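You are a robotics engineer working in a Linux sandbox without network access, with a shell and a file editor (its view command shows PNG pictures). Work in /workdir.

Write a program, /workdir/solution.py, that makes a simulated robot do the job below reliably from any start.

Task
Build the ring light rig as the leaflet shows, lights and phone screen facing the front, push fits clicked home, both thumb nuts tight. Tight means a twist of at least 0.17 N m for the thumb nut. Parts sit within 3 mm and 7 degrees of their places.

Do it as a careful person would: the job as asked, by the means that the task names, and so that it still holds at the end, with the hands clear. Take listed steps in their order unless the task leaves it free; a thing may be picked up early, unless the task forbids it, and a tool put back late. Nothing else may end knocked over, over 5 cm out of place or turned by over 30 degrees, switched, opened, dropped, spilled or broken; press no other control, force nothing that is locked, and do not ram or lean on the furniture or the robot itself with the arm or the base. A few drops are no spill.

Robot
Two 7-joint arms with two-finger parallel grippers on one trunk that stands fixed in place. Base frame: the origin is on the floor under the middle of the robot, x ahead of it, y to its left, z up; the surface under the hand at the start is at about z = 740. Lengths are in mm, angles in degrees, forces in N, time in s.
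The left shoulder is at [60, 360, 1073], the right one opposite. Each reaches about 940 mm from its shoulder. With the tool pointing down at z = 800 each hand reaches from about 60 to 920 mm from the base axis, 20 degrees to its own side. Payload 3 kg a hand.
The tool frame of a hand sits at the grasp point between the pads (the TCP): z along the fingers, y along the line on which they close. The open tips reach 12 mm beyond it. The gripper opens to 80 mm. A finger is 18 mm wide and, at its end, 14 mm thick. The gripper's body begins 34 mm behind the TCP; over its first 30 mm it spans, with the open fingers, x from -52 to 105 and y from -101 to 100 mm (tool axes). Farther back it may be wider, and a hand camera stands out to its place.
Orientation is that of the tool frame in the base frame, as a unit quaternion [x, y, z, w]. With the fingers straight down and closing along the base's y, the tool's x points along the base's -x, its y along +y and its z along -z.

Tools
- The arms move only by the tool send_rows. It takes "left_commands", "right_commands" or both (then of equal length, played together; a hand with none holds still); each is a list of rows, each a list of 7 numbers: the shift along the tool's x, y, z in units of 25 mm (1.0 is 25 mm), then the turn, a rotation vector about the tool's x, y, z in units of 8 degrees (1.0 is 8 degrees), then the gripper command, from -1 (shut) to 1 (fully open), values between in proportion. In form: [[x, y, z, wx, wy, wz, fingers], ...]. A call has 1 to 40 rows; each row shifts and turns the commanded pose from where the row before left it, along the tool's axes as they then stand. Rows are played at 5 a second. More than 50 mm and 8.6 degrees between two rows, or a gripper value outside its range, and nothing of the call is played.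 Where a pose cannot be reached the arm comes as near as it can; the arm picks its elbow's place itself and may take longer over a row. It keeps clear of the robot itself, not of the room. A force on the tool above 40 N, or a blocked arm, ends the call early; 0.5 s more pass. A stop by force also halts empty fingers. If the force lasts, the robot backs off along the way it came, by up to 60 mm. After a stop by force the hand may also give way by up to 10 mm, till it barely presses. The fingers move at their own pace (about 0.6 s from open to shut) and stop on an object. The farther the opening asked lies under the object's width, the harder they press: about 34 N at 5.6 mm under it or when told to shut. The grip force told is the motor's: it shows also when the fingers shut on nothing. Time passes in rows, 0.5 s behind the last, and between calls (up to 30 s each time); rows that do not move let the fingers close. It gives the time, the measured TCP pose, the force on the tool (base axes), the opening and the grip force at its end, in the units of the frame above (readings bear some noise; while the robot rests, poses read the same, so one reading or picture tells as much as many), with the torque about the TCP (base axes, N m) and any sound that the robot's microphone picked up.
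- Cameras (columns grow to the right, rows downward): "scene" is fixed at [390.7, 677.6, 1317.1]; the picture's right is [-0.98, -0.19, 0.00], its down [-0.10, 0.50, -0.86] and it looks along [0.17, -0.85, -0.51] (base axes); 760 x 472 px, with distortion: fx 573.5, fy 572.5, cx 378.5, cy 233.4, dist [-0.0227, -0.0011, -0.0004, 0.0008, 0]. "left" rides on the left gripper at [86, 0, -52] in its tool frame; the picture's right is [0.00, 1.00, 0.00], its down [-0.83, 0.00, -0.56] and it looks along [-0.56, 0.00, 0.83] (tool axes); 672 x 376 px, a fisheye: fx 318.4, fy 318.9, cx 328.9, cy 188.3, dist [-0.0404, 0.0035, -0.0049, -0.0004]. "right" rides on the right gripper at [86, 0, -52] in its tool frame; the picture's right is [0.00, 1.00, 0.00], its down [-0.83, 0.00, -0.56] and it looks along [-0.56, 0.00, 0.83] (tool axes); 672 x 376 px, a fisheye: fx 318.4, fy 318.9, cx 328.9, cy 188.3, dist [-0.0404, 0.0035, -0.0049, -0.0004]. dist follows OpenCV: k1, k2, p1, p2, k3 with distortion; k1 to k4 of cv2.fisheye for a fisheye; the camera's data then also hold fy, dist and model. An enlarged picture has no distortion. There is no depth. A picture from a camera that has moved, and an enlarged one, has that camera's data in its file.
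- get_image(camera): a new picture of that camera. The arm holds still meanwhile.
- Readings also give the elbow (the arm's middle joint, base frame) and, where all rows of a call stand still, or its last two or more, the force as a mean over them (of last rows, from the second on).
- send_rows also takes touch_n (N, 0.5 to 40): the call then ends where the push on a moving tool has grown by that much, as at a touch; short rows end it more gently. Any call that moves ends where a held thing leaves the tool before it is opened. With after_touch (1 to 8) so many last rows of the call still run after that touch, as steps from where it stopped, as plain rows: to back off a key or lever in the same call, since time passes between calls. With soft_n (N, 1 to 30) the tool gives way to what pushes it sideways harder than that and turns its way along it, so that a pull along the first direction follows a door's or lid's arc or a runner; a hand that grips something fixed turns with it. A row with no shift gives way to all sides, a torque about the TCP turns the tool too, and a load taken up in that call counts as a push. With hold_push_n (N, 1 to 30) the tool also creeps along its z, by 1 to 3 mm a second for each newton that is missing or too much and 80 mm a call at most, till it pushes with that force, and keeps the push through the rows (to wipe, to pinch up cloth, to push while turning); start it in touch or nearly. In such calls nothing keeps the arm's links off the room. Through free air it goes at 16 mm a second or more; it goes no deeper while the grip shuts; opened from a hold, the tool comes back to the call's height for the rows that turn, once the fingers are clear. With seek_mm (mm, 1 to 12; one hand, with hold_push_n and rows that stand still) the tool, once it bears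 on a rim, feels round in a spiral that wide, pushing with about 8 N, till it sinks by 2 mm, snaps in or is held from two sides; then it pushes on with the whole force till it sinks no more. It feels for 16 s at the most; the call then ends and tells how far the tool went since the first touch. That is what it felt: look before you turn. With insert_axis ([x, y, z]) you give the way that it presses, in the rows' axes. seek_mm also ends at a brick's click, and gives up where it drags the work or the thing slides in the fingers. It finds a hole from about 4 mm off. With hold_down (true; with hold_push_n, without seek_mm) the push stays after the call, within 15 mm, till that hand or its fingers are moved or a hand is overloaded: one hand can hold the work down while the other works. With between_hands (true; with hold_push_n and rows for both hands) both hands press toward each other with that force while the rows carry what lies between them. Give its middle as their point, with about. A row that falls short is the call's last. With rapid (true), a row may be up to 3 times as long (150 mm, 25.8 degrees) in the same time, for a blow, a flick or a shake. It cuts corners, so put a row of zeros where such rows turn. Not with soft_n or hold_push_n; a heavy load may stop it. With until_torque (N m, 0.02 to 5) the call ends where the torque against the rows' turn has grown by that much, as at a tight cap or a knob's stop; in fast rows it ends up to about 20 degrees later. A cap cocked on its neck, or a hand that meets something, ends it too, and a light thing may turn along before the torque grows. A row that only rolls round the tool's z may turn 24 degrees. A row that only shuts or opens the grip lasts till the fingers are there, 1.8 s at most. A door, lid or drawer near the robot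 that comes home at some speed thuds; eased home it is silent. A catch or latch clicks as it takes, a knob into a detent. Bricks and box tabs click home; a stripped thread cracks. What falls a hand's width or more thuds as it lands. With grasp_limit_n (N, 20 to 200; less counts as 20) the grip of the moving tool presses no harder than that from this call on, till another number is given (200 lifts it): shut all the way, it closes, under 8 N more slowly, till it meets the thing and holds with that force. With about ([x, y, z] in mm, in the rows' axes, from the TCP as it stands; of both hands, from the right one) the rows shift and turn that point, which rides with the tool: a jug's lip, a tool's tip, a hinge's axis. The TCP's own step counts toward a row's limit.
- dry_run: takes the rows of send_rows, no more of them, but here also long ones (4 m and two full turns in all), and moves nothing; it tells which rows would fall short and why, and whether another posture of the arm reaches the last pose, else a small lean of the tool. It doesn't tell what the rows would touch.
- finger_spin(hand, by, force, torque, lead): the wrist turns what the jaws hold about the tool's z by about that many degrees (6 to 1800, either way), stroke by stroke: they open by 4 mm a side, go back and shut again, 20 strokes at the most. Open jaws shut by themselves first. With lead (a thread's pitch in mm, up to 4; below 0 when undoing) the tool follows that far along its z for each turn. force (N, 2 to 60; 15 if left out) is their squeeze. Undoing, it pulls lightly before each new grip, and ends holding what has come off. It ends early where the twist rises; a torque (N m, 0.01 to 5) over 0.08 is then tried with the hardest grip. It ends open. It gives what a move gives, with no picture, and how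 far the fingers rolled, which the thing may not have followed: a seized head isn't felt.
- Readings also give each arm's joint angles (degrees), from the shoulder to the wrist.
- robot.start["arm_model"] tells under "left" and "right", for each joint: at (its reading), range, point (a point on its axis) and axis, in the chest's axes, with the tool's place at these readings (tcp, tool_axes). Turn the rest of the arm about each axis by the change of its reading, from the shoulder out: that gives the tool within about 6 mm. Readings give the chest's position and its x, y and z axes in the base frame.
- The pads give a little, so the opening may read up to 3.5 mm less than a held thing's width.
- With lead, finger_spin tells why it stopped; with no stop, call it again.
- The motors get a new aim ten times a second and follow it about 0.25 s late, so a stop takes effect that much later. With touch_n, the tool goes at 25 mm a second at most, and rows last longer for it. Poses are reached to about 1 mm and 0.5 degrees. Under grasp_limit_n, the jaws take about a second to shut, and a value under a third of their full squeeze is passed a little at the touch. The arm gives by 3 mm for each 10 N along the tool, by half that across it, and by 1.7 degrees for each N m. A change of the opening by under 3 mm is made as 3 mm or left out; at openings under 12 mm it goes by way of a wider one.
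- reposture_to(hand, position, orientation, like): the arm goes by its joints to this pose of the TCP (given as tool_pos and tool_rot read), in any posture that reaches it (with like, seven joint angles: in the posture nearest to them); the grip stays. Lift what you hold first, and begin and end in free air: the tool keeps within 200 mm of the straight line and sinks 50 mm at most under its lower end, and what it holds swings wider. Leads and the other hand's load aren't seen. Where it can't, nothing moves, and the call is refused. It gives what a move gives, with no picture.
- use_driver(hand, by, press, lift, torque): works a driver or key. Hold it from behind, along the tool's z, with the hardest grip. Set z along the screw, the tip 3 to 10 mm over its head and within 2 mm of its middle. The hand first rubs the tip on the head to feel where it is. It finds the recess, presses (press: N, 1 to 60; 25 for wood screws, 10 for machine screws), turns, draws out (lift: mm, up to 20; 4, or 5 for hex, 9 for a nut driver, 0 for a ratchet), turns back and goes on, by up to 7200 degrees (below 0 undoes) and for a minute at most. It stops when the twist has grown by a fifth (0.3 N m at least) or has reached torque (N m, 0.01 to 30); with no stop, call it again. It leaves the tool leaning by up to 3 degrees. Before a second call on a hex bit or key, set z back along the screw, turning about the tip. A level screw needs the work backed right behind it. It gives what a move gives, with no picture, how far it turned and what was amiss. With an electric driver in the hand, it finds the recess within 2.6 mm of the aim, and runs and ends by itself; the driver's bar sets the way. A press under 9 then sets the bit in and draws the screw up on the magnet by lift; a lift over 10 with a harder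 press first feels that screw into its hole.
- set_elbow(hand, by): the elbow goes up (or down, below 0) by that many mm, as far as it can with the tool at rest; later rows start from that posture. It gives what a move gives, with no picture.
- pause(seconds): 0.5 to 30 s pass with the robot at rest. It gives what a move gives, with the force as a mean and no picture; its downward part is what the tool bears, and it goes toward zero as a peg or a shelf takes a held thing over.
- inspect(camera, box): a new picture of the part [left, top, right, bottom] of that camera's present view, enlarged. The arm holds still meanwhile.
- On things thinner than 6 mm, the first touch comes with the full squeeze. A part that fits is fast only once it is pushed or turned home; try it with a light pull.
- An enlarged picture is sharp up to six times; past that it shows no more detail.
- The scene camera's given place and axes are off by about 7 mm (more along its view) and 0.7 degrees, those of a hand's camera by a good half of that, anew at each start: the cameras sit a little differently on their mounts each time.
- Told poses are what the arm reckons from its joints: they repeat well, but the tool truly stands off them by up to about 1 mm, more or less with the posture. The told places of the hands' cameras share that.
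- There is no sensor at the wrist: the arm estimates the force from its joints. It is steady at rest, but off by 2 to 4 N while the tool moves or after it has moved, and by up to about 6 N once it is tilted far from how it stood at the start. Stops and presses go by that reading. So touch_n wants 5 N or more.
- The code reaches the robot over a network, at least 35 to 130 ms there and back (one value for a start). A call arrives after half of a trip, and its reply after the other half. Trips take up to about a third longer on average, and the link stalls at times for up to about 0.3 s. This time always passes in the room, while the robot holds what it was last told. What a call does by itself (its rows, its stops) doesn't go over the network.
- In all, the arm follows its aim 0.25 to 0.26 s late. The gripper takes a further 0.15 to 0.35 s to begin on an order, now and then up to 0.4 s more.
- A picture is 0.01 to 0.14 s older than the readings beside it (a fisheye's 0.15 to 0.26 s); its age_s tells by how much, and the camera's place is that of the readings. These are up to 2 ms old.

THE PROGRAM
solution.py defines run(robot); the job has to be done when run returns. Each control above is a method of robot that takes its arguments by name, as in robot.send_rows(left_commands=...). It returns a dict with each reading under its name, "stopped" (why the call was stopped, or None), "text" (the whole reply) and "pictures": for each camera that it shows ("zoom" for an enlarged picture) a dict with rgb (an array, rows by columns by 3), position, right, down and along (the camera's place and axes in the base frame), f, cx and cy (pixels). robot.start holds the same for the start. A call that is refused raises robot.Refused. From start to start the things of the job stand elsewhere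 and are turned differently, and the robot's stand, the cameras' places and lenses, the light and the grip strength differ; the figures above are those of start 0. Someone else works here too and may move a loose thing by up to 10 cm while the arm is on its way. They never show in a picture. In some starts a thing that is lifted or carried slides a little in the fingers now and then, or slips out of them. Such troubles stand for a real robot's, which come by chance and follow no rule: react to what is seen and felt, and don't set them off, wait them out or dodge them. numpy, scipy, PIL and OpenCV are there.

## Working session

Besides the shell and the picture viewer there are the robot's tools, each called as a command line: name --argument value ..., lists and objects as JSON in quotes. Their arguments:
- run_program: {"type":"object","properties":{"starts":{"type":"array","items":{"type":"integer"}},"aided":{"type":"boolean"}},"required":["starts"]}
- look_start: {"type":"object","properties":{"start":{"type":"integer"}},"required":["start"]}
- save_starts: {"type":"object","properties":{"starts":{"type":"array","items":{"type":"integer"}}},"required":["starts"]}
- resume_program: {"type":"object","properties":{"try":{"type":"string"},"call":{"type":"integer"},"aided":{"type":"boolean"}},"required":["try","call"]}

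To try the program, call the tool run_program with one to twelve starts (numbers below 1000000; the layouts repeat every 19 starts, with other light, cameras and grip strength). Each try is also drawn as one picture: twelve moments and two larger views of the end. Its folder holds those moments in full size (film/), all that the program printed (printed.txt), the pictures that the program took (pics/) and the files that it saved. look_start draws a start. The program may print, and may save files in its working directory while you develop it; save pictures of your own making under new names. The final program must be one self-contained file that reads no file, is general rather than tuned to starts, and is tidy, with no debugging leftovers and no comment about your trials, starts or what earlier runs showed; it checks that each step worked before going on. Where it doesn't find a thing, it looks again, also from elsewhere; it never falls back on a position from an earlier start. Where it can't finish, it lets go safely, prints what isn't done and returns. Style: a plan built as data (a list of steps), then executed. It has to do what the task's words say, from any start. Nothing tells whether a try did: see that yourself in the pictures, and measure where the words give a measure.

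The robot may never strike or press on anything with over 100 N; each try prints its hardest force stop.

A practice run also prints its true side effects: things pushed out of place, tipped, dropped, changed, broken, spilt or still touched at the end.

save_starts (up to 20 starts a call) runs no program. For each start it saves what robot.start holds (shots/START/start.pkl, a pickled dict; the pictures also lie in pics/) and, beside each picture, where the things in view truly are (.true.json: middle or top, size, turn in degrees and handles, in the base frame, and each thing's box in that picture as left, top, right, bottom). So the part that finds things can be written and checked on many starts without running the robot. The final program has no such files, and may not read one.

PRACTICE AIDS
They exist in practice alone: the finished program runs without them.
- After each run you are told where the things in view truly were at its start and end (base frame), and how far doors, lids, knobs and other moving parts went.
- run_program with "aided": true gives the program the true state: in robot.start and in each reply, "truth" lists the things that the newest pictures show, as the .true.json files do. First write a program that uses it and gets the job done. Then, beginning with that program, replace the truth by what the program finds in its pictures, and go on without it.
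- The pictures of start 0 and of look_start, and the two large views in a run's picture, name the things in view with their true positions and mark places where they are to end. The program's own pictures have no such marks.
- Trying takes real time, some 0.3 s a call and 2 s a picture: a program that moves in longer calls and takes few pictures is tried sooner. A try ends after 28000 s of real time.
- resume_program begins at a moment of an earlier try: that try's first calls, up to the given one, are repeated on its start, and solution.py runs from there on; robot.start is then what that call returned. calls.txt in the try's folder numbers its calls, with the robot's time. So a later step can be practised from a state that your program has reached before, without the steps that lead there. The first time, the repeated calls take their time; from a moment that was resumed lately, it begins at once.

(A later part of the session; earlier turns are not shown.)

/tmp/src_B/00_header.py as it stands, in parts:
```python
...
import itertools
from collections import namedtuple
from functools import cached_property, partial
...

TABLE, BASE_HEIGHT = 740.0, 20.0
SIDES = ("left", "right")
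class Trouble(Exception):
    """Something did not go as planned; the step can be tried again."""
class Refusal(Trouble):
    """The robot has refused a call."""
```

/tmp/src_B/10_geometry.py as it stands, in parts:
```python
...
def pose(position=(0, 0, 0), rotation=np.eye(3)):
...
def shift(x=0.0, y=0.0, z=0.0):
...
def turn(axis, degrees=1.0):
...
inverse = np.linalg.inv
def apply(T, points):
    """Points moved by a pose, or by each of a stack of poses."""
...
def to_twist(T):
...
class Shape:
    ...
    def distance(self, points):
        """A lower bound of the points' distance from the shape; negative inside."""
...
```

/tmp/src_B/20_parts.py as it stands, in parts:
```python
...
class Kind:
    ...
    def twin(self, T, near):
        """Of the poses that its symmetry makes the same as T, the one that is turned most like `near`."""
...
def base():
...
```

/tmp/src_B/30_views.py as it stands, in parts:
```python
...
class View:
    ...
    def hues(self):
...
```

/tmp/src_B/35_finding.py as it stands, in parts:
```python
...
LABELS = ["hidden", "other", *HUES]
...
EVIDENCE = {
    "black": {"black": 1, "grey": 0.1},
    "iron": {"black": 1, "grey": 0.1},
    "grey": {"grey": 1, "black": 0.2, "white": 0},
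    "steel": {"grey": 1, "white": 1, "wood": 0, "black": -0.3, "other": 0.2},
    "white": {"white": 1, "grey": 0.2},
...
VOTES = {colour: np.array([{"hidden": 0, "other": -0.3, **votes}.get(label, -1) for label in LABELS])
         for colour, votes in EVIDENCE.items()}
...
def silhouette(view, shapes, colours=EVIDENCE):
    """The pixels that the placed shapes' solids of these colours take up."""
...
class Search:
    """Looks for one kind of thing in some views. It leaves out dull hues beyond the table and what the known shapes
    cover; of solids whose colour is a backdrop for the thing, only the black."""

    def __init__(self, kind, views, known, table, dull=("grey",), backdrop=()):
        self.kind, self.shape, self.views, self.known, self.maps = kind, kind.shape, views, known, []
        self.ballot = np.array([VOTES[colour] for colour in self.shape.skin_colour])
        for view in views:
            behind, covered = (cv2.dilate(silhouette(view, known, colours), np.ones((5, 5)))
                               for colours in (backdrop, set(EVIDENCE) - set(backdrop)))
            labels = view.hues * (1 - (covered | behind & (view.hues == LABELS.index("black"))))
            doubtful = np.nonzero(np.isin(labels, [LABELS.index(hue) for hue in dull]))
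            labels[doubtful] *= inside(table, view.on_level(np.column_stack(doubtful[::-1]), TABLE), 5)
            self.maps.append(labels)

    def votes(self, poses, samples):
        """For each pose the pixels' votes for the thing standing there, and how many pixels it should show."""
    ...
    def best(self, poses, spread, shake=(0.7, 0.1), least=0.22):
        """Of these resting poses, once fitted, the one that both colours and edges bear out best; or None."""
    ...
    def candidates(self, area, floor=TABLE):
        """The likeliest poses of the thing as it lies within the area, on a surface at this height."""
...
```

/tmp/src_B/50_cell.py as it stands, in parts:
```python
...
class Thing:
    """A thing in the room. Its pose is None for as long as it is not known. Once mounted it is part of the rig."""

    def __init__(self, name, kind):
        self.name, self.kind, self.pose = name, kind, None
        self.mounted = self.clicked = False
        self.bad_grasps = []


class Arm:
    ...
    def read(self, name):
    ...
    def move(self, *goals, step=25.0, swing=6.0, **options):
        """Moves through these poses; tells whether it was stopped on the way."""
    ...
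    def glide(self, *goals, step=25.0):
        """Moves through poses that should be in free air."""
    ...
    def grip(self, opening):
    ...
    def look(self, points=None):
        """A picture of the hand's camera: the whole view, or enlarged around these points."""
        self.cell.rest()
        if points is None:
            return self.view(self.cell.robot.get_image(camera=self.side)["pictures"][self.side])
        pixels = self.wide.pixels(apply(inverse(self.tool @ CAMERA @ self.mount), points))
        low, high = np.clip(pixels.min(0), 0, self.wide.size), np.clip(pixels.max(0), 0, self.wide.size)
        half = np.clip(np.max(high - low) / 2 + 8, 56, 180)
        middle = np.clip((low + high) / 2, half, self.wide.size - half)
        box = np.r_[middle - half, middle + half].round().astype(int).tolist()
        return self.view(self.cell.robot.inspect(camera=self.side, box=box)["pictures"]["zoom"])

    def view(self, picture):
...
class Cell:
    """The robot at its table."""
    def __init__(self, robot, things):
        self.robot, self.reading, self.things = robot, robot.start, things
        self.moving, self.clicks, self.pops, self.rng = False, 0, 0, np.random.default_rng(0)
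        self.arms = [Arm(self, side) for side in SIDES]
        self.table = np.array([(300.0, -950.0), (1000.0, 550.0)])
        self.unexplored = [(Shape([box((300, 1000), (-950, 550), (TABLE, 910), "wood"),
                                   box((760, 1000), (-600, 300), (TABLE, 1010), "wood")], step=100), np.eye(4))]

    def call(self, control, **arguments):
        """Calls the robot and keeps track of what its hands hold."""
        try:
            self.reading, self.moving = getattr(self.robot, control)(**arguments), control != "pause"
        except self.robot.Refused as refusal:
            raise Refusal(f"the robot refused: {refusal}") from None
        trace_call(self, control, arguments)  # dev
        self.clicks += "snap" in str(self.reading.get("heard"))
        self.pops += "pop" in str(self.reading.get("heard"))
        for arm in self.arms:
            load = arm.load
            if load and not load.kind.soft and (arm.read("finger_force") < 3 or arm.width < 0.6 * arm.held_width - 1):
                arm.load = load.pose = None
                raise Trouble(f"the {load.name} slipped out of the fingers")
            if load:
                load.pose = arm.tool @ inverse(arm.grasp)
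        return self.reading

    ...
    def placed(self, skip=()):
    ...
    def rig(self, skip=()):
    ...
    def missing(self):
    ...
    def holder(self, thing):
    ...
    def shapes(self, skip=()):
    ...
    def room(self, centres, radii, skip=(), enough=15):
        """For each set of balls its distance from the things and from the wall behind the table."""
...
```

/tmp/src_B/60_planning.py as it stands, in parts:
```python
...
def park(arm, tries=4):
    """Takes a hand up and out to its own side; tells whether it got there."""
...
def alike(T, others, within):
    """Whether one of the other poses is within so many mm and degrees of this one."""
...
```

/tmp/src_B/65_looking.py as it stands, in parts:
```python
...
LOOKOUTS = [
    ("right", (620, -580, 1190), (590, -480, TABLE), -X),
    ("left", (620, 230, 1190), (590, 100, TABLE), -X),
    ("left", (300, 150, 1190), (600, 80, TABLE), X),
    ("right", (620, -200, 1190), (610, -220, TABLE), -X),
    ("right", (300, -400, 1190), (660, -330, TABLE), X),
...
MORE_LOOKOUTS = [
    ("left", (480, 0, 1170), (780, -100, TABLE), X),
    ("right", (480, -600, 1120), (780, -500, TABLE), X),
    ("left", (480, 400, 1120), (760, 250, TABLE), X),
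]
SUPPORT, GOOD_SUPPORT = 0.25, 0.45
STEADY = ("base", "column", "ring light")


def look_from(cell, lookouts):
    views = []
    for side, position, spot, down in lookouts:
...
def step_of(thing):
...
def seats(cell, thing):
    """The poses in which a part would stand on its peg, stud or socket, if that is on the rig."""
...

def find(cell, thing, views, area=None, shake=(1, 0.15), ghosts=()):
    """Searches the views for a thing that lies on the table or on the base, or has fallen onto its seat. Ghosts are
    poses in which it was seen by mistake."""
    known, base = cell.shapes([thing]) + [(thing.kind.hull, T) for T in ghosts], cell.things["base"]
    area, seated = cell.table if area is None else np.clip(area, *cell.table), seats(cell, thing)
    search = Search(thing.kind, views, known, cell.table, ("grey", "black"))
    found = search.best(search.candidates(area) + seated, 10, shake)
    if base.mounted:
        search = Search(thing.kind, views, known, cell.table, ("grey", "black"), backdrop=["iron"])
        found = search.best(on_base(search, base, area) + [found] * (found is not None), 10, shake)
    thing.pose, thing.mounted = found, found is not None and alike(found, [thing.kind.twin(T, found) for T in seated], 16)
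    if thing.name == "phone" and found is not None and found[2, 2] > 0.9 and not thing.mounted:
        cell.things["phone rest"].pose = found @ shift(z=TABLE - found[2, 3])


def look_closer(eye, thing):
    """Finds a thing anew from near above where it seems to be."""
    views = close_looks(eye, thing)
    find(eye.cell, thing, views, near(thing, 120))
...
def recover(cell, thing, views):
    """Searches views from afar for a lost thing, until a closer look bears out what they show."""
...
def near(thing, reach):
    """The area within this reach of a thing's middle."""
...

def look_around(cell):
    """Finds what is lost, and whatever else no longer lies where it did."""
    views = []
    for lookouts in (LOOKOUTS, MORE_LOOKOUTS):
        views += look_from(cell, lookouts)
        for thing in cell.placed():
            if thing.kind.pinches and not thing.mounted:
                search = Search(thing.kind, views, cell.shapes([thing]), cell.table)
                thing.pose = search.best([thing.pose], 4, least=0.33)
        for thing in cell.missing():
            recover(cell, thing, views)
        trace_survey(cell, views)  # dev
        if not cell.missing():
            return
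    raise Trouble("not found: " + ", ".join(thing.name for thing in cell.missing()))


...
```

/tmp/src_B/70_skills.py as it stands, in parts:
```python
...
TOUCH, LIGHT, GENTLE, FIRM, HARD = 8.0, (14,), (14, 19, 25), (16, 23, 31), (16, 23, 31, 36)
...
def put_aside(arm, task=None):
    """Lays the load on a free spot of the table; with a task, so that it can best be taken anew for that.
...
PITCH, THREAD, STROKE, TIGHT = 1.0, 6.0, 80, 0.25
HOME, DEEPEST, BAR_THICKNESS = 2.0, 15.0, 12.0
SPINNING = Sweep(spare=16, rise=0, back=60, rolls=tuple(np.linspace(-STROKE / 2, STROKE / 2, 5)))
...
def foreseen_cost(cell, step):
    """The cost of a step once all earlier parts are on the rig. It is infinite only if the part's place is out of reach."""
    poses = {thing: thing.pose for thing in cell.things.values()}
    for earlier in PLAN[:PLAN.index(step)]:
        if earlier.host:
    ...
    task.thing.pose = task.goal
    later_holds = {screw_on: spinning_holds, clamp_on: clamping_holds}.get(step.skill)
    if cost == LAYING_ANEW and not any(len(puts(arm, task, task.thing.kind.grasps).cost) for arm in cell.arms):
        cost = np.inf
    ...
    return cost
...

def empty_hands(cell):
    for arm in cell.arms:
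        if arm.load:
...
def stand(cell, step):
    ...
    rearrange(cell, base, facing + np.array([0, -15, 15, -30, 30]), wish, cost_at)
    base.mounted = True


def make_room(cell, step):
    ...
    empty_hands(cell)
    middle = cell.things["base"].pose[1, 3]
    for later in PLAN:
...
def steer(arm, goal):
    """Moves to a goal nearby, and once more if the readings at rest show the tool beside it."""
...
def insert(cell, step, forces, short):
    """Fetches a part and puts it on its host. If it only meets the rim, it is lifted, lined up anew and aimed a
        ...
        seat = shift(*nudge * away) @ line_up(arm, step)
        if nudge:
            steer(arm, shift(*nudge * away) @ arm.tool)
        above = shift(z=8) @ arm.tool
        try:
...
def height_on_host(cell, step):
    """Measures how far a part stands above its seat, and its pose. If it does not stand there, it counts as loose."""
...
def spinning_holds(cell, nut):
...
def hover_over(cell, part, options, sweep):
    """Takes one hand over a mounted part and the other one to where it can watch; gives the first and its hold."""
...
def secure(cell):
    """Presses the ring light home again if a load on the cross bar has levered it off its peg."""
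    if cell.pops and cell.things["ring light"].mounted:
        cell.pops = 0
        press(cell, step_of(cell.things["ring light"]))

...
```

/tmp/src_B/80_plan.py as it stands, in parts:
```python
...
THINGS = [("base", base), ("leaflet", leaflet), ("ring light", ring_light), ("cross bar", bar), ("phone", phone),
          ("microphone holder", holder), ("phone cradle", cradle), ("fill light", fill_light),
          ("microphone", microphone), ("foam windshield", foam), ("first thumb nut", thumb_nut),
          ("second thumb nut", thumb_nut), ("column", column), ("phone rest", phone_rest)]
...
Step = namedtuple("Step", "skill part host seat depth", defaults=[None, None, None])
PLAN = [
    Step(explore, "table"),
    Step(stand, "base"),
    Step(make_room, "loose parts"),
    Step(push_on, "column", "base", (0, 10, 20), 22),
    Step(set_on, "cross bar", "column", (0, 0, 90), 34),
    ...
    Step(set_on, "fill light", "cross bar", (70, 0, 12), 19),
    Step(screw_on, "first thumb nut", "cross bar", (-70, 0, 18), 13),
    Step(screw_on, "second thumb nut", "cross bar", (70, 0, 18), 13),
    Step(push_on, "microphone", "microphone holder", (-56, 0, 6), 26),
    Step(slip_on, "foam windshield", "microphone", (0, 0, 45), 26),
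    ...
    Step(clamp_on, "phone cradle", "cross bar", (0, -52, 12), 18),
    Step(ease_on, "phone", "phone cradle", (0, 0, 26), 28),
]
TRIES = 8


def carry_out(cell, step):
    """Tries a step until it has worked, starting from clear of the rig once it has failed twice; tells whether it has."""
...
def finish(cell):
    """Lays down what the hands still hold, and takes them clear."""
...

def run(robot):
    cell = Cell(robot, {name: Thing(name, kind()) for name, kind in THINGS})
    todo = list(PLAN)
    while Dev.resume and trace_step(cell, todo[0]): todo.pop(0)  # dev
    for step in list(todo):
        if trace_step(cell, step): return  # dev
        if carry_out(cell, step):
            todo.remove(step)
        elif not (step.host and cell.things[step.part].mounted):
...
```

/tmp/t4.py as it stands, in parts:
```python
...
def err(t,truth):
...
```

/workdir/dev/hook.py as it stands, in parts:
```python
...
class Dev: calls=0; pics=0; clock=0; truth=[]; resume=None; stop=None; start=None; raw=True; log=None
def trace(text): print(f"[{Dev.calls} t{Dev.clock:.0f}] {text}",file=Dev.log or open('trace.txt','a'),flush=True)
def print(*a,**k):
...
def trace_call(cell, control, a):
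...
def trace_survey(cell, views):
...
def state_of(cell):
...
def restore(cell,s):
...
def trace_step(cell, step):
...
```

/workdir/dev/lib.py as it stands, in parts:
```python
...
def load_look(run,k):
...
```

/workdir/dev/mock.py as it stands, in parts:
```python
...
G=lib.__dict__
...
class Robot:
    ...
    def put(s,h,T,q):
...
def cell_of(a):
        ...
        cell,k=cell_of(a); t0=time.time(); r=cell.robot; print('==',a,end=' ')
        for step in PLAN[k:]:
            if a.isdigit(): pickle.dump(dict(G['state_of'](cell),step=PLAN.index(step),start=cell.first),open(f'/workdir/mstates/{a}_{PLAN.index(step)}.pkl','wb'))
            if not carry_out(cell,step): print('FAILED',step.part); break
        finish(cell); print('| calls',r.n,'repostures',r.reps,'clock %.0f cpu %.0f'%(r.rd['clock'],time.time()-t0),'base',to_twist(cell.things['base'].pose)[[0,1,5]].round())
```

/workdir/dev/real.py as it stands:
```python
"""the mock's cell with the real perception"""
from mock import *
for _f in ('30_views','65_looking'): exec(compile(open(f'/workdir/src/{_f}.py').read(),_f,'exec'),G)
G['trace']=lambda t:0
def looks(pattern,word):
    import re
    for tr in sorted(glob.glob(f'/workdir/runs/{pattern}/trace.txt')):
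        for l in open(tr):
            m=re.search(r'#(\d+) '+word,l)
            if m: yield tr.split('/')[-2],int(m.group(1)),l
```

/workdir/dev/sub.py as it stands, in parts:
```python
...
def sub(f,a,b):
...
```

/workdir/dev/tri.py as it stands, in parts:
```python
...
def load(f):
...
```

```bash
cd /workdir && cp -r src /tmp/src_C && cat > /tmp/ed.py <<'EOF'
from sub import *
# --- listening
sub('src/50_cell.py','''        self.mounted = self.clicked = False
''','''        self.mounted = self.clicked = self.captive = False
''')
sub('src/50_cell.py','''    """A thing in the room. Its pose is None for as long as it is not known. Once mounted it is part of the rig."""
''','''    """A thing in the room. Its pose is None for as long as it is not known. Once mounted it is part of the rig,
    and once clicked or captive it cannot fall off again."""
''')
sub('src/50_cell.py','''            return self.view(self.cell.robot.get_image(camera=self.side)["pictures"][self.side])
''','''            return self.view(self.cell.ask("get_image", camera=self.side)["pictures"][self.side])
''')
sub('src/50_cell.py','''self.cell.robot.inspect(camera=self.side, box=box)''','''self.cell.ask("inspect", camera=self.side, box=box)''')
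sub('src/50_cell.py','''        self.moving, self.clicks, self.pops, self.rng = False, 0, 0, np.random.default_rng(0)
''','''        self.moving = self.popped = self.thudded = False
        self.clicks, self.rng = 0, np.random.default_rng(0)
''')
sub('src/50_cell.py','''    def call(self, control, **arguments):
        """Calls the robot and keeps track of what its hands hold."""
        try:
            self.reading, self.moving = getattr(self.robot, control)(**arguments), control != "pause"
        except self.robot.Refused as refusal:
            raise Refusal(f"the robot refused: {refusal}") from None
        trace_call(self, control, arguments)  # dev
        self.clicks += "snap" in str(self.reading.get("heard"))
        self.pops += "pop" in str(self.reading.get("heard"))
''','''    def ask(self, control, **arguments):
        """Calls the robot and takes note of the sounds that it has heard."""
        try:
            reply = getattr(self.robot, control)(**arguments)
        except self.robot.Refused as refusal:
            raise Refusal(f"the robot refused: {refusal}") from None
        heard = str(reply.get("heard"))
        if reply.get("heard") and control in ("pause", "get_image", "inspect"): trace(f"{control} HEARD {heard}")  # dev
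        self.clicks += "snap" in heard
        self.popped |= "pop" in heard
        self.thudded |= "thud" in heard
        return reply

    def call(self, control, **arguments):
        """Has the robot move or pause, and keeps track of what its hands hold."""
        self.reading, self.moving = self.ask(control, **arguments), control != "pause"
        trace_call(self, control, arguments)  # dev
''')
sub('src/70_skills.py','''    if cell.pops and cell.things["ring light"].mounted:
        cell.pops = 0
''','''    if cell.popped and cell.things["ring light"].mounted:
        cell.popped = False
''')
sub('src/70_skills.py','''        if nudge:
            steer(arm, shift(*nudge * away) @ arm.tool)
''','''        if cell.thudded:
            raise Trouble("something has fallen")
        if nudge:
            steer(arm, shift(*nudge * away) @ arm.tool)
''')
# --- searching on top of the rig
sub('src/35_finding.py','''    """Looks for one kind of thing in some views. It leaves out dull hues beyond the table and what the known shapes
    cover; of solids whose colour is a backdrop for the thing, only the black."""
''','''    """Looks for one kind of thing in some views. It leaves out dull hues beyond the table and what the known shapes
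    cover; of solids whose colour is a backdrop for the thing, only their own hues."""
''')
sub('src/35_finding.py','''            behind, covered = (cv2.dilate(silhouette(view, known, colours), np.ones((5, 5)))
                               for colours in (backdrop, set(EVIDENCE) - set(backdrop)))
            labels = view.hues * (1 - (covered | behind & (view.hues == LABELS.index("black"))))
''','''            covered = lambda colours: cv2.dilate(silhouette(view, known, colours), np.ones((5, 5))) > 0
            labels = view.hues * ~covered(set(EVIDENCE) - set(backdrop))
            for colour in backdrop:
                labels[covered([colour]) & (VOTES[colour][labels] > 0.15)] = 0
''')
put('src/65_looking.py','on_base','''
def on_top(search, floor, height, area):
    """The likeliest poses, within the area, of a thing that lies at this height on a part of the rig."""
    shape = floor.kind.shape
    poses = search.candidates(np.clip(near(floor, shape.radius), *area), floor.pose[2, 3] + height)
    weights = [apply(inverse(floor.pose) @ T, search.kind.weight_at)[:2] for T in poses]
    return [T for T, xy in zip(poses, weights) if floor.kind.hull.distance(np.array([[*xy, 1]]))[0] < 1]
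''')
put('src/65_looking.py','find','''
def find(cell, thing, views, area=None, shake=(1, 0.15), ghosts=()):
    """Searches the views for a thing that lies on the table or on the rig, or has fallen onto its seat. Ghosts are
    poses in which it was seen by mistake."""
    known = cell.shapes([thing]) + [(thing.kind.hull, T) for T in ghosts]
    area, seated = cell.table if area is None else np.clip(area, *cell.table), seats(cell, thing)
    search = Search(thing.kind, views, known, cell.table, ("grey", "black"))
    found = search.best(search.candidates(area) + seated, 10, shake)
    for name, heights, backdrop in FLOORS:
        if cell.things[name].mounted and name != thing.name:
            search = Search(thing.kind, views, known, cell.table, ("grey", "black"), backdrop)
            poses = [T for height in heights for T in on_top(search, cell.things[name], height, area)]
            found = search.best(poses + [found] * (found is not None) + seated, 10, shake) if poses else found
    thing.pose = found
    thing.mounted = found is not None and alike(found, [thing.kind.twin(T, found) for T in seated], 16)
    if thing.name == "phone" and found is not None and found[2, 2] > 0.9 and not thing.mounted:
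        cell.things["phone rest"].pose = found @ shift(z=TABLE - found[2, 3])
''')
sub('src/65_looking.py','''STEADY = ("base", "column", "ring light")
''','''STEADY = ("base", "column", "ring light")

# Parts of the rig on which a fallen thing may lie: at what heights, and before which colours it is then seen.
FLOORS = [("base", (20,), ("iron",)), ("cross bar", (12, 18), ("iron", "grey", "red", "black"))]
''')
sub('src/00_header.py','TABLE, BASE_HEIGHT = 740.0, 20.0','TABLE = 740.0')
put('src/65_looking.py','look_around','''
def still_there(cell, thing, views):
    """A thing's pose if the views bear it out, else None."""
    if not thing.mounted:
        return Search(thing.kind, views, cell.shapes([thing]), cell.table).best([thing.pose], 4, least=0.33)
    (votes,), (shown,) = Search(thing.kind, views, [], cell.table).votes(thing.pose[None], 3000)
    return thing.pose if votes >= 0.1 * shown else None


def look_around(cell):
    """Finds what is lost, what has fallen off the rig, and whatever else no longer lies where it did."""
    views, cell.thudded = [], False
    for lookouts in (LOOKOUTS, MORE_LOOKOUTS):
        views += look_from(cell, lookouts)
        for thing in cell.placed():
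            if step_of(thing).host and not (thing.clicked or thing.captive or cell.holder(thing)) or thing.name == "base" and not thing.mounted:
                thing.pose = still_there(cell, thing, views)
                thing.mounted &= thing.pose is not None
        for thing in cell.missing():
            recover(cell, thing, views)
        trace_survey(cell, views)  # dev
        if not cell.missing():
            return
    raise Trouble("not found: " + ", ".join(thing.name for thing in cell.missing()))
''')
EOF
PYTHONPATH=dev python3 /tmp/ed.py; grep -n "BASE_HEIGHT\|\.pops" src/*.py dev/hook.py dev/mock.py; grep -n -A12 "def distance" src/10_geometry.py; sed -n 1,60p dev/lib.py | head -40
```

```text
205:    def distance(self, points):
206-        """A lower bound of the points' distance from the shape; negative inside."""
207-        return self.depths(points).min(1)
208-
209-    def hides(self, points, eye):
210-        """Whether the shape stands between each point and the eye."""
211-        near = points @ self.planes[:, :3].T + self.planes[:, 3]
212-        slope = self.planes[:, :3] @ eye + self.planes[:, 3] - near
213-        slope[np.abs(slope) < 1e-9] = 1e-9
214-        cut = -near / slope
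215-        enter = np.maximum.reduceat(np.where(slope < 0, cut, 0), self.first, axis=1)
216-        leave = np.minimum.reduceat(np.where(slope > 0, cut, 1), self.first, axis=1)
217-        return (np.maximum(enter, 0) < np.minimum(leave, 1)).any(1)
import glob,pickle,sys,time,json,os
sys.path.insert(0,'/workdir/dev')
from mont import mont
for _f in sorted(glob.glob('/workdir/src/*.py')): exec(compile(open(_f).read(),_f,'exec'))
np.set_printoptions(precision=2,suppress=True,linewidth=170)
TN={'weighted base':'base','cross bar':'bar','microphone holder':'holder','fill light':'fill_light','pink phone':'phone','square column':'column','thumb nut':'thumb_nut','microphone':'microphone','foam windshield':'foam','ring light':'ring_light','phone cradle':'cradle','phone rest':'phone_rest','leaflet':'leaflet'}
def true_pose(t,kind):
    n=TN[t['name']]; R=turn(Z,t['yaw'])
    R={'ring_light':R@turn(X,-90),'cradle':R@turn(X,98),'microphone':R@turn(Z,180)@turn(Y,90),'foam':R@turn(Z,180)@turn(Y,88)}.get(n,R) if t['tilt']>45 else R
    return pose(t['centre'])@R@shift(*-kind.shape.middle)
def overlay(view,items,scale=1,col=(0,255,0)):
    im=cv2.resize(view.image[...,::-1].astype(np.uint8),None,fx=scale,fy=scale,interpolation=cv2.INTER_CUBIC).copy()
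    for i,(sh,T) in enumerate(items):
        idx=view.visible_edges(sh,T,[(s,t) for j,(s,t) in enumerate(items) if j!=i])
        for u in view.project(apply(T,sh.edge[idx])):
            cv2.circle(im,tuple(((u+0.5)*scale*16-8).astype(int)),12,col,-1,cv2.LINE_AA,4)
    return im
def load_survey(n,run='011'):
    out,truth=pickle.load(open(f'/workdir/runs/{run}_start{n}/survey.pkl','rb'))
    st=out[0][2]; K={h:Kinematics(st,h) for h in('left','right')}; views=[]
    for side,pic,rd in out:
        balls=[]
        for h in K:
            q=np.array([rd[h+'_joint angles']]); T=pose(rd[h+'_tool_pos'],Rotation.from_quat(rd[h+'_tool_rot']).as_matrix())
            c,r=joined(K[h].balls(q),hand_balls(T,rd[h+'_grip_width'])); balls.append((c[0],r))
        v=View(pic,side,np.eye(4),joined(*balls)); views.append(v)
    T=[]
    for t in truth:
        if not any(t['name']==u['name'] and np.abs(np.subtract(t['centre'],u['centre'])).max()<5 for u in T): T.append(t)
    return st,views,T
DEBUG=False
_K={}
def kind_of(name):
    f=dict(THINGS)[name]
    if f not in _K: _K[f]=f()
    return _K[f]
def load_look(run,k):
    k=f'look{k:03}' if isinstance(k,int) else k
    d=pickle.load(open(f'/workdir/runs/{run}/{k}.pkl','rb')); vs=[]
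    for s in d['views']:
```

```bash
cd /workdir && cat > /tmp/ed.py <<'EOF'
from sub import *
sub('src/65_looking.py','''            if step_of(thing).host and not (thing.clicked or thing.captive or cell.holder(thing)) or thing.name == "base" and not thing.mounted:
''','''            if thing.kind.pinches and not (thing.clicked or thing.captive or cell.holder(thing)):
''')
sub('src/70_skills.py','''    base.mounted = True
''','''    base.mounted = base.captive = True
''')
put('src/70_skills.py','screw_on','''
def spin(cell, step, turns):
    """Sets a thumb nut on its stud, unless it is there, and spins it down stroke by stroke, by so many turns at the
    most. Tells whether it has come tight."""
    nut = cell.things[step.part]
    if not nut.mounted:
        insert(cell, step, LIGHT, short=THREAD)
    nut.pose = cell.things[step.host].pose @ shift(*step.seat)
    arm, hold = hover_over(cell, nut, spinning_holds(cell, nut), SPINNING)
    height, seen = height_on_host(cell, step)
    first = pose(apply(seen, hold.grasp[:3, 3]), (hold.place @ hold.grasp)[:3, :3]) @ turn(Z, -STROKE / 2)
    hover, stopped = arm.tool, None
    steer(arm, first @ shift(z=-25))
    steer(arm, first)
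    for turned in np.arange(0, turns, STROKE / 360):
        back = arm.tool @ turn(Z, to_twist(inverse(arm.tool) @ first)[5])
        arm.move(back, first @ shift(z=min(turned * PITCH, height)), swing=23)
        stopped = cell.call("finger_spin", hand=arm.side, by=STROKE, lead=PITCH, torque=TIGHT)["stopped"]
        if stopped:
            break
    arm.grip(arm.opening)
    arm.glide(arm.tool @ shift(z=-25), hover, step=12)
    return "torque asked" in str(stopped)


def start_on(cell, step):
    """A thumb nut that is only given its first turn, which keeps the part under it on the stud."""
    spin(cell, step, turns=1)
    height_on_host(cell, step)


def screw_on(cell, step):
    """A thumb nut that is spun down until it is tight."""
    tight = spin(cell, step, turns=(THREAD + 3) / PITCH)
    if height_on_host(cell, step)[0] > HOME or not tight:
        raise Trouble(f"the {step.part} is not tight yet")
    for thing in cell.rig():
        thing.captive = True


def tighten(cell, step):
    """A thumb nut that has been started before."""
    screw_on(cell, step_of(cell.things[step.part]))
''')
sub('src/70_skills.py','''    later_holds = {screw_on: spinning_holds, clamp_on: clamping_holds}.get(step.skill)
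''','''    later_holds = {start_on: spinning_holds, screw_on: spinning_holds, clamp_on: clamping_holds}.get(step.skill)
''')
sub('src/80_plan.py','''    Step(screw_on, "first thumb nut", "cross bar", (-70, 0, 18), 13),
    Step(screw_on, "second thumb nut", "cross bar", (70, 0, 18), 13),
''','''    Step(start_on, "first thumb nut", "cross bar", (70, 0, 18), 13),
    Step(screw_on, "second thumb nut", "cross bar", (-70, 0, 18), 13),
    Step(tighten, "first thumb nut"),
''')
sub('src/80_plan.py','''    Step(ease_on, "phone", "phone cradle", (0, 0, 26), 28),
''','''    Step(ease_on, "phone", "phone cradle", (0, 0, 26), 28),
    Step(withdraw, "hands clear"),
''')
put('src/80_plan.py','carry_out','''
def attempt(cell, step, tries):
    """One more try at a step, from clear of the rig once two have failed; tells whether it has worked. If something
    is lost or has fallen, that is looked for first, and an earlier step may then be due again."""
    try:
        if tries > 1:
            park_free_hands(cell)
        if (cell.missing() or cell.thudded) and not cell.unexplored:
            rig = cell.rig()
            look_around(cell)
            if not all(thing.mounted for thing in rig):
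                raise Trouble("a part has come off the rig")
        step.skill(cell, step)
        return True
    except Trouble as trouble:
        print(f"{step.part}: {trouble}")
        return False


def carry_out(cell, plan):
    """Works through the plan; gives the steps that are not done. A step that keeps failing ends the work, unless
    its part is on the rig all the same."""
    done, tries, on_rig = [], Counter(), lambda step: any(thing.name == step.part for thing in cell.rig())
    while True:
        done += [step for step in plan if trace_skip(cell, step)]  # dev
        todo = [step for step in plan if step not in done]
        step = next((step for step in todo if tries[step] < TRIES or not on_rig(step)), None)
        if step is None or tries[step] == TRIES:
            return todo
        if trace_step(cell, step, tries[step]): return todo  # dev
        if attempt(cell, step, tries[step]):
            done.append(step)
        tries[step] += 1
        done = [step for step in done if step.part not in cell.things or on_rig(step)]
''')
put('src/80_plan.py','finish','')
put('src/80_plan.py','run','''
def run(robot):
    cell = Cell(robot, {name: Thing(name, kind()) for name, kind in THINGS})
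    todo = carry_out(cell, PLAN)
    if PLAN[-1] in todo:
        let_go_safely(cell)
    print("Not done: " + ", ".join(step.part for step in todo) if todo else "The rig is built.")
''')
sub('src/00_header.py','from collections import namedtuple','from collections import Counter, namedtuple')
EOF
PYTHONPATH=dev python3 /tmp/ed.py; tail -30 src/80_plan.py
```

```text
    except Trouble as trouble:
        print(f"{step.part}: {trouble}")
        return False


def carry_out(cell, plan):
    """Works through the plan; gives the steps that are not done. A step that keeps failing ends the work, unless
    its part is on the rig all the same."""
    done, tries, on_rig = [], Counter(), lambda step: any(thing.name == step.part for thing in cell.rig())
    while True:
        done += [step for step in plan if trace_skip(cell, step)]  # dev
        todo = [step for step in plan if step not in done]
        step = next((step for step in todo if tries[step] < TRIES or not on_rig(step)), None)
        if step is None or tries[step] == TRIES:
            return todo
        if trace_step(cell, step, tries[step]): return todo  # dev
        if attempt(cell, step, tries[step]):
            done.append(step)
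        tries[step] += 1
        done = [step for step in done if step.part not in cell.things or on_rig(step)]


def run(robot):
    cell = Cell(robot, {name: Thing(name, kind()) for name, kind in THINGS})
    todo = carry_out(cell, PLAN)
    if PLAN[-1] in todo:
        let_go_safely(cell)
    print("Not done: " + ", ".join(step.part for step in todo) if todo else "The rig is built.")
```

```bash
cd /workdir && cat > /tmp/ed.py <<'EOF'
from sub import *
s=open('/workdir/src/80_plan.py').read()
s=s[:s.index('def attempt')]+'''def attempt(cell, step, tries):
    """One more try at a step, from clear of the rig once two have failed; tells whether it has worked. If something
    is lost or has fallen, that is looked for first."""
    try:
        for arm in 2 * cell.arms:
            if tries > 1 and not arm.load:
                park(arm)
        if (cell.missing() or cell.thudded) and not cell.unexplored:
            look_around(cell)
        empty_hands(cell, but=step.part)
        step.skill(cell, step)
        return True
    except Trouble as trouble:
        print(f"{step.part}: {trouble}")
        return False


def carry_out(cell, plan):
    """Works through the plan, going back to a step whose part has come off again; gives the steps that are not done.
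    A step that keeps failing ends the work, unless its part is on the rig all the same."""
    done, tries = [], Counter()
    on_rig = lambda step: any(thing.name == step.part for thing in cell.rig())
    done += [step for step in plan if trace_skip(cell, step)]  # dev
    while True:
        todo = [step for step in plan if step not in done]
        step = next((step for step in todo if tries[step] < TRIES or not on_rig(step)), None)
        if step is None or tries[step] == TRIES:
            return todo
        if trace_step(cell, step, tries[step]): return todo  # dev
        if attempt(cell, step, tries[step]):
            done.append(step)
        tries[step] += 1
        done = [step for step in done if on_rig(step) or step.part not in cell.things]


def run(robot):
    cell = Cell(robot, {name: Thing(name, kind()) for name, kind in THINGS})
    todo = carry_out(cell, PLAN)
    if todo:
        clear_hands(cell)
    print("Not done: " + ", ".join(step.part for step in todo) if todo else "The rig is built.")
'''
open('/workdir/src/80_plan.py','w').write(s)
put('src/70_skills.py','empty_hands','''
def empty_hands(cell, but=None):
    """Lays down what the hands hold, but for the part of this name."""
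    for arm in cell.arms:
        if arm.load and arm.load.name != but:
            put_aside(arm)
''')
sub('src/70_skills.py','''    empty_hands(cell)
    middle = cell''','''    middle = cell''')
put('src/70_skills.py','clear_hands','''
def clear_hands(cell):
    """Lays down what the hands still hold and takes them away from the rig, as far as that can be done."""
    for action in [partial(empty_hands, cell)] + 2 * [partial(park, arm) for arm in cell.arms]:
        try:
            action()
        except Trouble as trouble:
            print(trouble)


def withdraw(cell, step):
    clear_hands(cell)
    if cell.thudded:
        raise Trouble("something has fallen")
''')
sub('src/65_looking.py','''    views, cell.thudded = [], False
''','''    views, rig, cell.thudded = [], cell.rig(), False
''')
sub('src/65_looking.py','''        if not cell.missing():
            return
    raise Trouble("not found: " + ", ".join(thing.name for thing in cell.missing()))


def around''','''        if not cell.missing():
            break
    if cell.missing():
        raise Trouble("not found: " + ", ".join(thing.name for thing in cell.missing()))
    if not all(thing.mounted for thing in rig):
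        raise Trouble("a part has come off the rig")


def around''') if False else None
s=open('/workdir/src/65_looking.py').read()
a='''        if not cell.missing():
            return
    raise Trouble("not found: " + ", ".join(thing.name for thing in cell.missing()))
'''
assert s.count(a)==1
s=s.replace(a,'''        if not cell.missing():
            break
    if cell.missing():
        raise Trouble("not found: " + ", ".join(thing.name for thing in cell.missing()))
    if not all(thing.mounted for thing in rig):
        raise Trouble("a part has come off the rig")
''')
open('/workdir/src/65_looking.py','w').write(s)
put('dev/hook.py','trace_step','''
def trace_skip(cell, step): return bool(Dev.resume) and PLAN.index(step)<Dev.resume['step']
def trace_step(cell, step, tries):
    k=PLAN.index(step)
    if Dev.resume:
        restore(cell,Dev.resume); Dev.pics=Dev.resume['pics']; cell.moving=True; Dev.resume=None
    if Dev.stop is not None and k>Dev.stop: return True
    if tries: return
    trace(f"===== step {k} {step.part} (cpu {time.process_time():.0f})")
    pickle.dump(dict(state_of(cell),step=k),open(f'state{k}.pkl','wb'))
''')
sub('dev/mock.py','''        for step in PLAN[k:]:
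            if a.isdigit(): pickle.dump(dict(G['state_of'](cell),step=PLAN.index(step),start=cell.first),open(f'/workdir/mstates/{a}_{PLAN.index(step)}.pkl','wb'))
            if not carry_out(cell,step): print('FAILED',step.part); break
        finish(cell); print(''','''        todo=carry_out(cell,PLAN[k:])
        if todo: print('FAILED',[s.part for s in todo])
        print(''')
EOF
PYTHONPATH=dev python3 /tmp/ed.py; export OMP_NUM_THREADS=1 OPENBLAS_NUM_THREADS=1; (timeout 550 python3 dev/mock.py 0 3 2>&1 | cut -c1-400 | tail -8) & 
cat > /tmp/t7.py <<'EOF'
import sys; sys.path.insert(0,'/workdir/dev')
from real import *
exec(open('/tmp/t4.py').read().split('# all searches of batch A')[1].split('for run')[0])
for run,k in [('030_start17',37),('030_start17',38)]:
    cell,_=cell_of(f'runs/{run}/look{k:03}.pkl'); d=load_look(run,k); t0=time.time()
    t=cell.things['fill light']; print(G['still_there'](cell,t,d['views']) is not None); t.pose=None; t.mounted=False
    for t in cell.missing():
        G['find'](cell,t,d['views']); print(t.name,err(t,d['truth']),t.mounted,None if t.pose is None else t.pose[2],f'{time.time()-t0:.0f}s')
EOF
timeout 500 python3 /tmp/t7.py 2>&1 | tail; wait
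```

```text
False
fill light [1] False [  0.    -1.    -0.02 754.13] 9s
second thumb nut [133, 4] False [  0.    -1.     0.   875.24] 14s
False
fill light [0] False [  0.    -1.    -0.02 754.13] 14s
second thumb nut [133, 4] False [  0.    -1.     0.   875.24] 22s
== 0 r 0.0 <base to 660,-200> r 1.5 <phone  to 480,-470> r 0.0 r 1.4 r 0.8 r 0.0 r 1.0 r 1.0 r 3.9 l 3.8 r 4.3 r 3.8 r 0.6 | calls 286 repostures 96 clock 708 cpu 156 base [ 660. -200. -120.]
== 3 r 0.0 <base to 795,-180> r 0.1 <phone  to 585,-450> r 0.0 r 4.5 r 0.7 r 0.3 r 1.1 r 1.0 r 2.5 l 1.7 r 4.9 r 4.9 r 0.7 | calls 272 repostures 82 clock 665 cpu 134 base [ 795. -180.  -60.]
```

```bash
cd /workdir && export OMP_NUM_THREADS=1 OPENBLAS_NUM_THREADS=1; (timeout 570 python3 /tmp/t4.py > /tmp/o4.txt 2>&1 &) ; timeout 570 python3 /tmp/t5.py > /tmp/o5.txt 2>&1; cut -c1-200 /tmp/o4.txt | head -50; cut -c1-250 /tmp/o5.txt | head -30
```

```text
17 35 microphone [713] NONE False 1s
17 37 microphone [746] NONE False 1s
17 39 microphone NONE NONE False 1s
17 42 microphone [704] NONE False 1s
17 44 microphone NONE NONE False 1s
17 47 microphone NONE NONE False 1s
17 50 microphone NONE NONE False 1s
18 33 microphone [0] [0] False 1s
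19 41 foam windshield [1] [1] False 1s
20 46 ring light [2] [24] False 1s
21 22 cross bar [1] [1] False 2s
21 74 phone [7] [6] False 2s
26 25 first thumb nut [166, 1] [166, 1] False 1s
30 49 foam windshield NONE NONE False 0s
31 36 foam windshield [2] [2] False 1s
6 36 foam windshield [1] [1] False 1s
17 33 5 [] 31s
17 40 5 [] 31s
17 45 5 [('microphone', [735], [29], False)] 23s
17 48 5 [] 33s
19 29 5 [] 37s
20 48 5 [] 15s
24 24 5 [] 33s
26 14 5 [] 41s
28 24 5 [] 26s
```

```bash
cd /workdir && export OMP_NUM_THREADS=1 OPENBLAS_NUM_THREADS=1; cat > /tmp/t8.py <<'EOF'
import sys; sys.path.insert(0,'/workdir/dev')
from real import *
exec(open('/tmp/t4.py').read().split('# all searches of batch A')[1].split('for run')[0])
G['DEBUG']=True
run,k='029_start20',46
cell,_=cell_of(f'runs/{run}/look{k:03}.pkl'); d=load_look(run,k); t=cell.things[d['things'][0]]
print([u for u in d['truth'] if u['name']==t.name][0])
t.pose=load_look(run,k-1)['at'][t.name]
G['find'](cell,t,d['views'],G['near'](t,170)); print(err(t,d['truth']))
EOF
python3 /tmp/t8.py | cut -c1-200; grep -n -B3 -A6 "#46 " runs/029_start20/trace.txt | cut -c1-200
```

```text
{'name': 'ring light', 'centre': [682.0, -646.0, 752.0], 'size': [157.0, 24.0, 184.0], 'yaw': -92.0, 'tilt': 90, 'foot_top_z': [740.0, 764.0]}
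    [ 684.65 -649.79  752.  ] [ 0. -1.  0.] -69 26648 0.60 0.81 17087
    [ 684.18 -648.08  752.  ] [ 0. -1.  0.] -77 26459 0.59 0.81 17149
    [ 688.   -654.74  752.  ] [ 0. -1.  0.] -43 26959 0.62 0.81 17327
    [ 683.82 -644.77  752.  ] [ 0. -1.  0.] -92 26538 0.59 0.84 18291
    [ 694.65 -658.09  752.  ] [ 0. -1.  0.] -10 25913 0.59 0.81 16773
    [ 704.24 -656.19  752.  ] [ 0. -1.  0.] 33 27148 0.62 0.84 18599
    [ 698.64 -658.22  752.  ] [ 0. -1.  0.] 7 25133 0.56 0.81 16206
    [ 735.02 -233.54  954.5 ] [0. 0. 1.] -106 0 0.00 0.00 0
    [ 735.02 -233.54  958.5 ] [0. 0. 1.] -106 0 0.00 0.00 0
    [ 735.02 -233.54  962.5 ] [0. 0. 1.] -106 0 0.00 0.00 0
    [ 735.02 -233.54  966.5 ] [0. 0. 1.] -106 0 0.00 0.00 0
    [ 735.02 -233.54  970.5 ] [0. 0. 1.] -106 0 0.00 0.00 0
    [ 735.02 -233.54  974.5 ] [0. 0. 1.] -106 0 0.00 0.00 0
[24]
445-[529 t1188]   r send_r 3  -> [820.1, -583.4, 824.7] F[-1.2, -0.5, -0.6] M[0.05, -0.22, 0.0] w41.6/0
446-[529 t1188] PRINT the fingers shut to 0 mm and did not find the ring light
447-[531 t1189] #45 locate: ring light  NONE
448:[532 t1189] #46 search: ring light [ 683.8 -644.8  752. ] vs truth [1.8 1.2 0. ] (z [740.0, 764.0] yaw -92.0 tilt 90)
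449-[532 t1189] route right 4.7 grasp [  0.  -3. 172.] [ 0.  1. -0.] w26
450-[533 t1194]   r repost   -> [789.7, -620.6, 821.5] F[-0.5, -1.3, 0.9] M[0.12, -0.23, 0.0] w41.6/0 dq2
451-[534 t1197]   r repost   -> [763.0, -647.4, 825.3] F[-1.6, 0.9, 1.1] M[-0.15, -0.4, -0.01] w41.6/0 dq1
452-[535 t1198]   r send_r 1  -> [762.9, -647.3, 825.2] F[-1.4, 0.9, 1.1] M[-0.15, -0.37, -0.01] w41.6/0
453-[537 t1199] #47 locate: ring light [ 683.9 -647.   752. ] vs truth [ 1.9 -1.   0. ] (z [740.0, 764.0] yaw -92.0 tilt 90)
454-[538 t1202]   r send_r 4 {'touch_n': 8.0} -> [762.4, -649.6, 754.6] F[-1.7, -1.0, 2.1] M[0.03, -0.33, 0.07] w41.6/0
```

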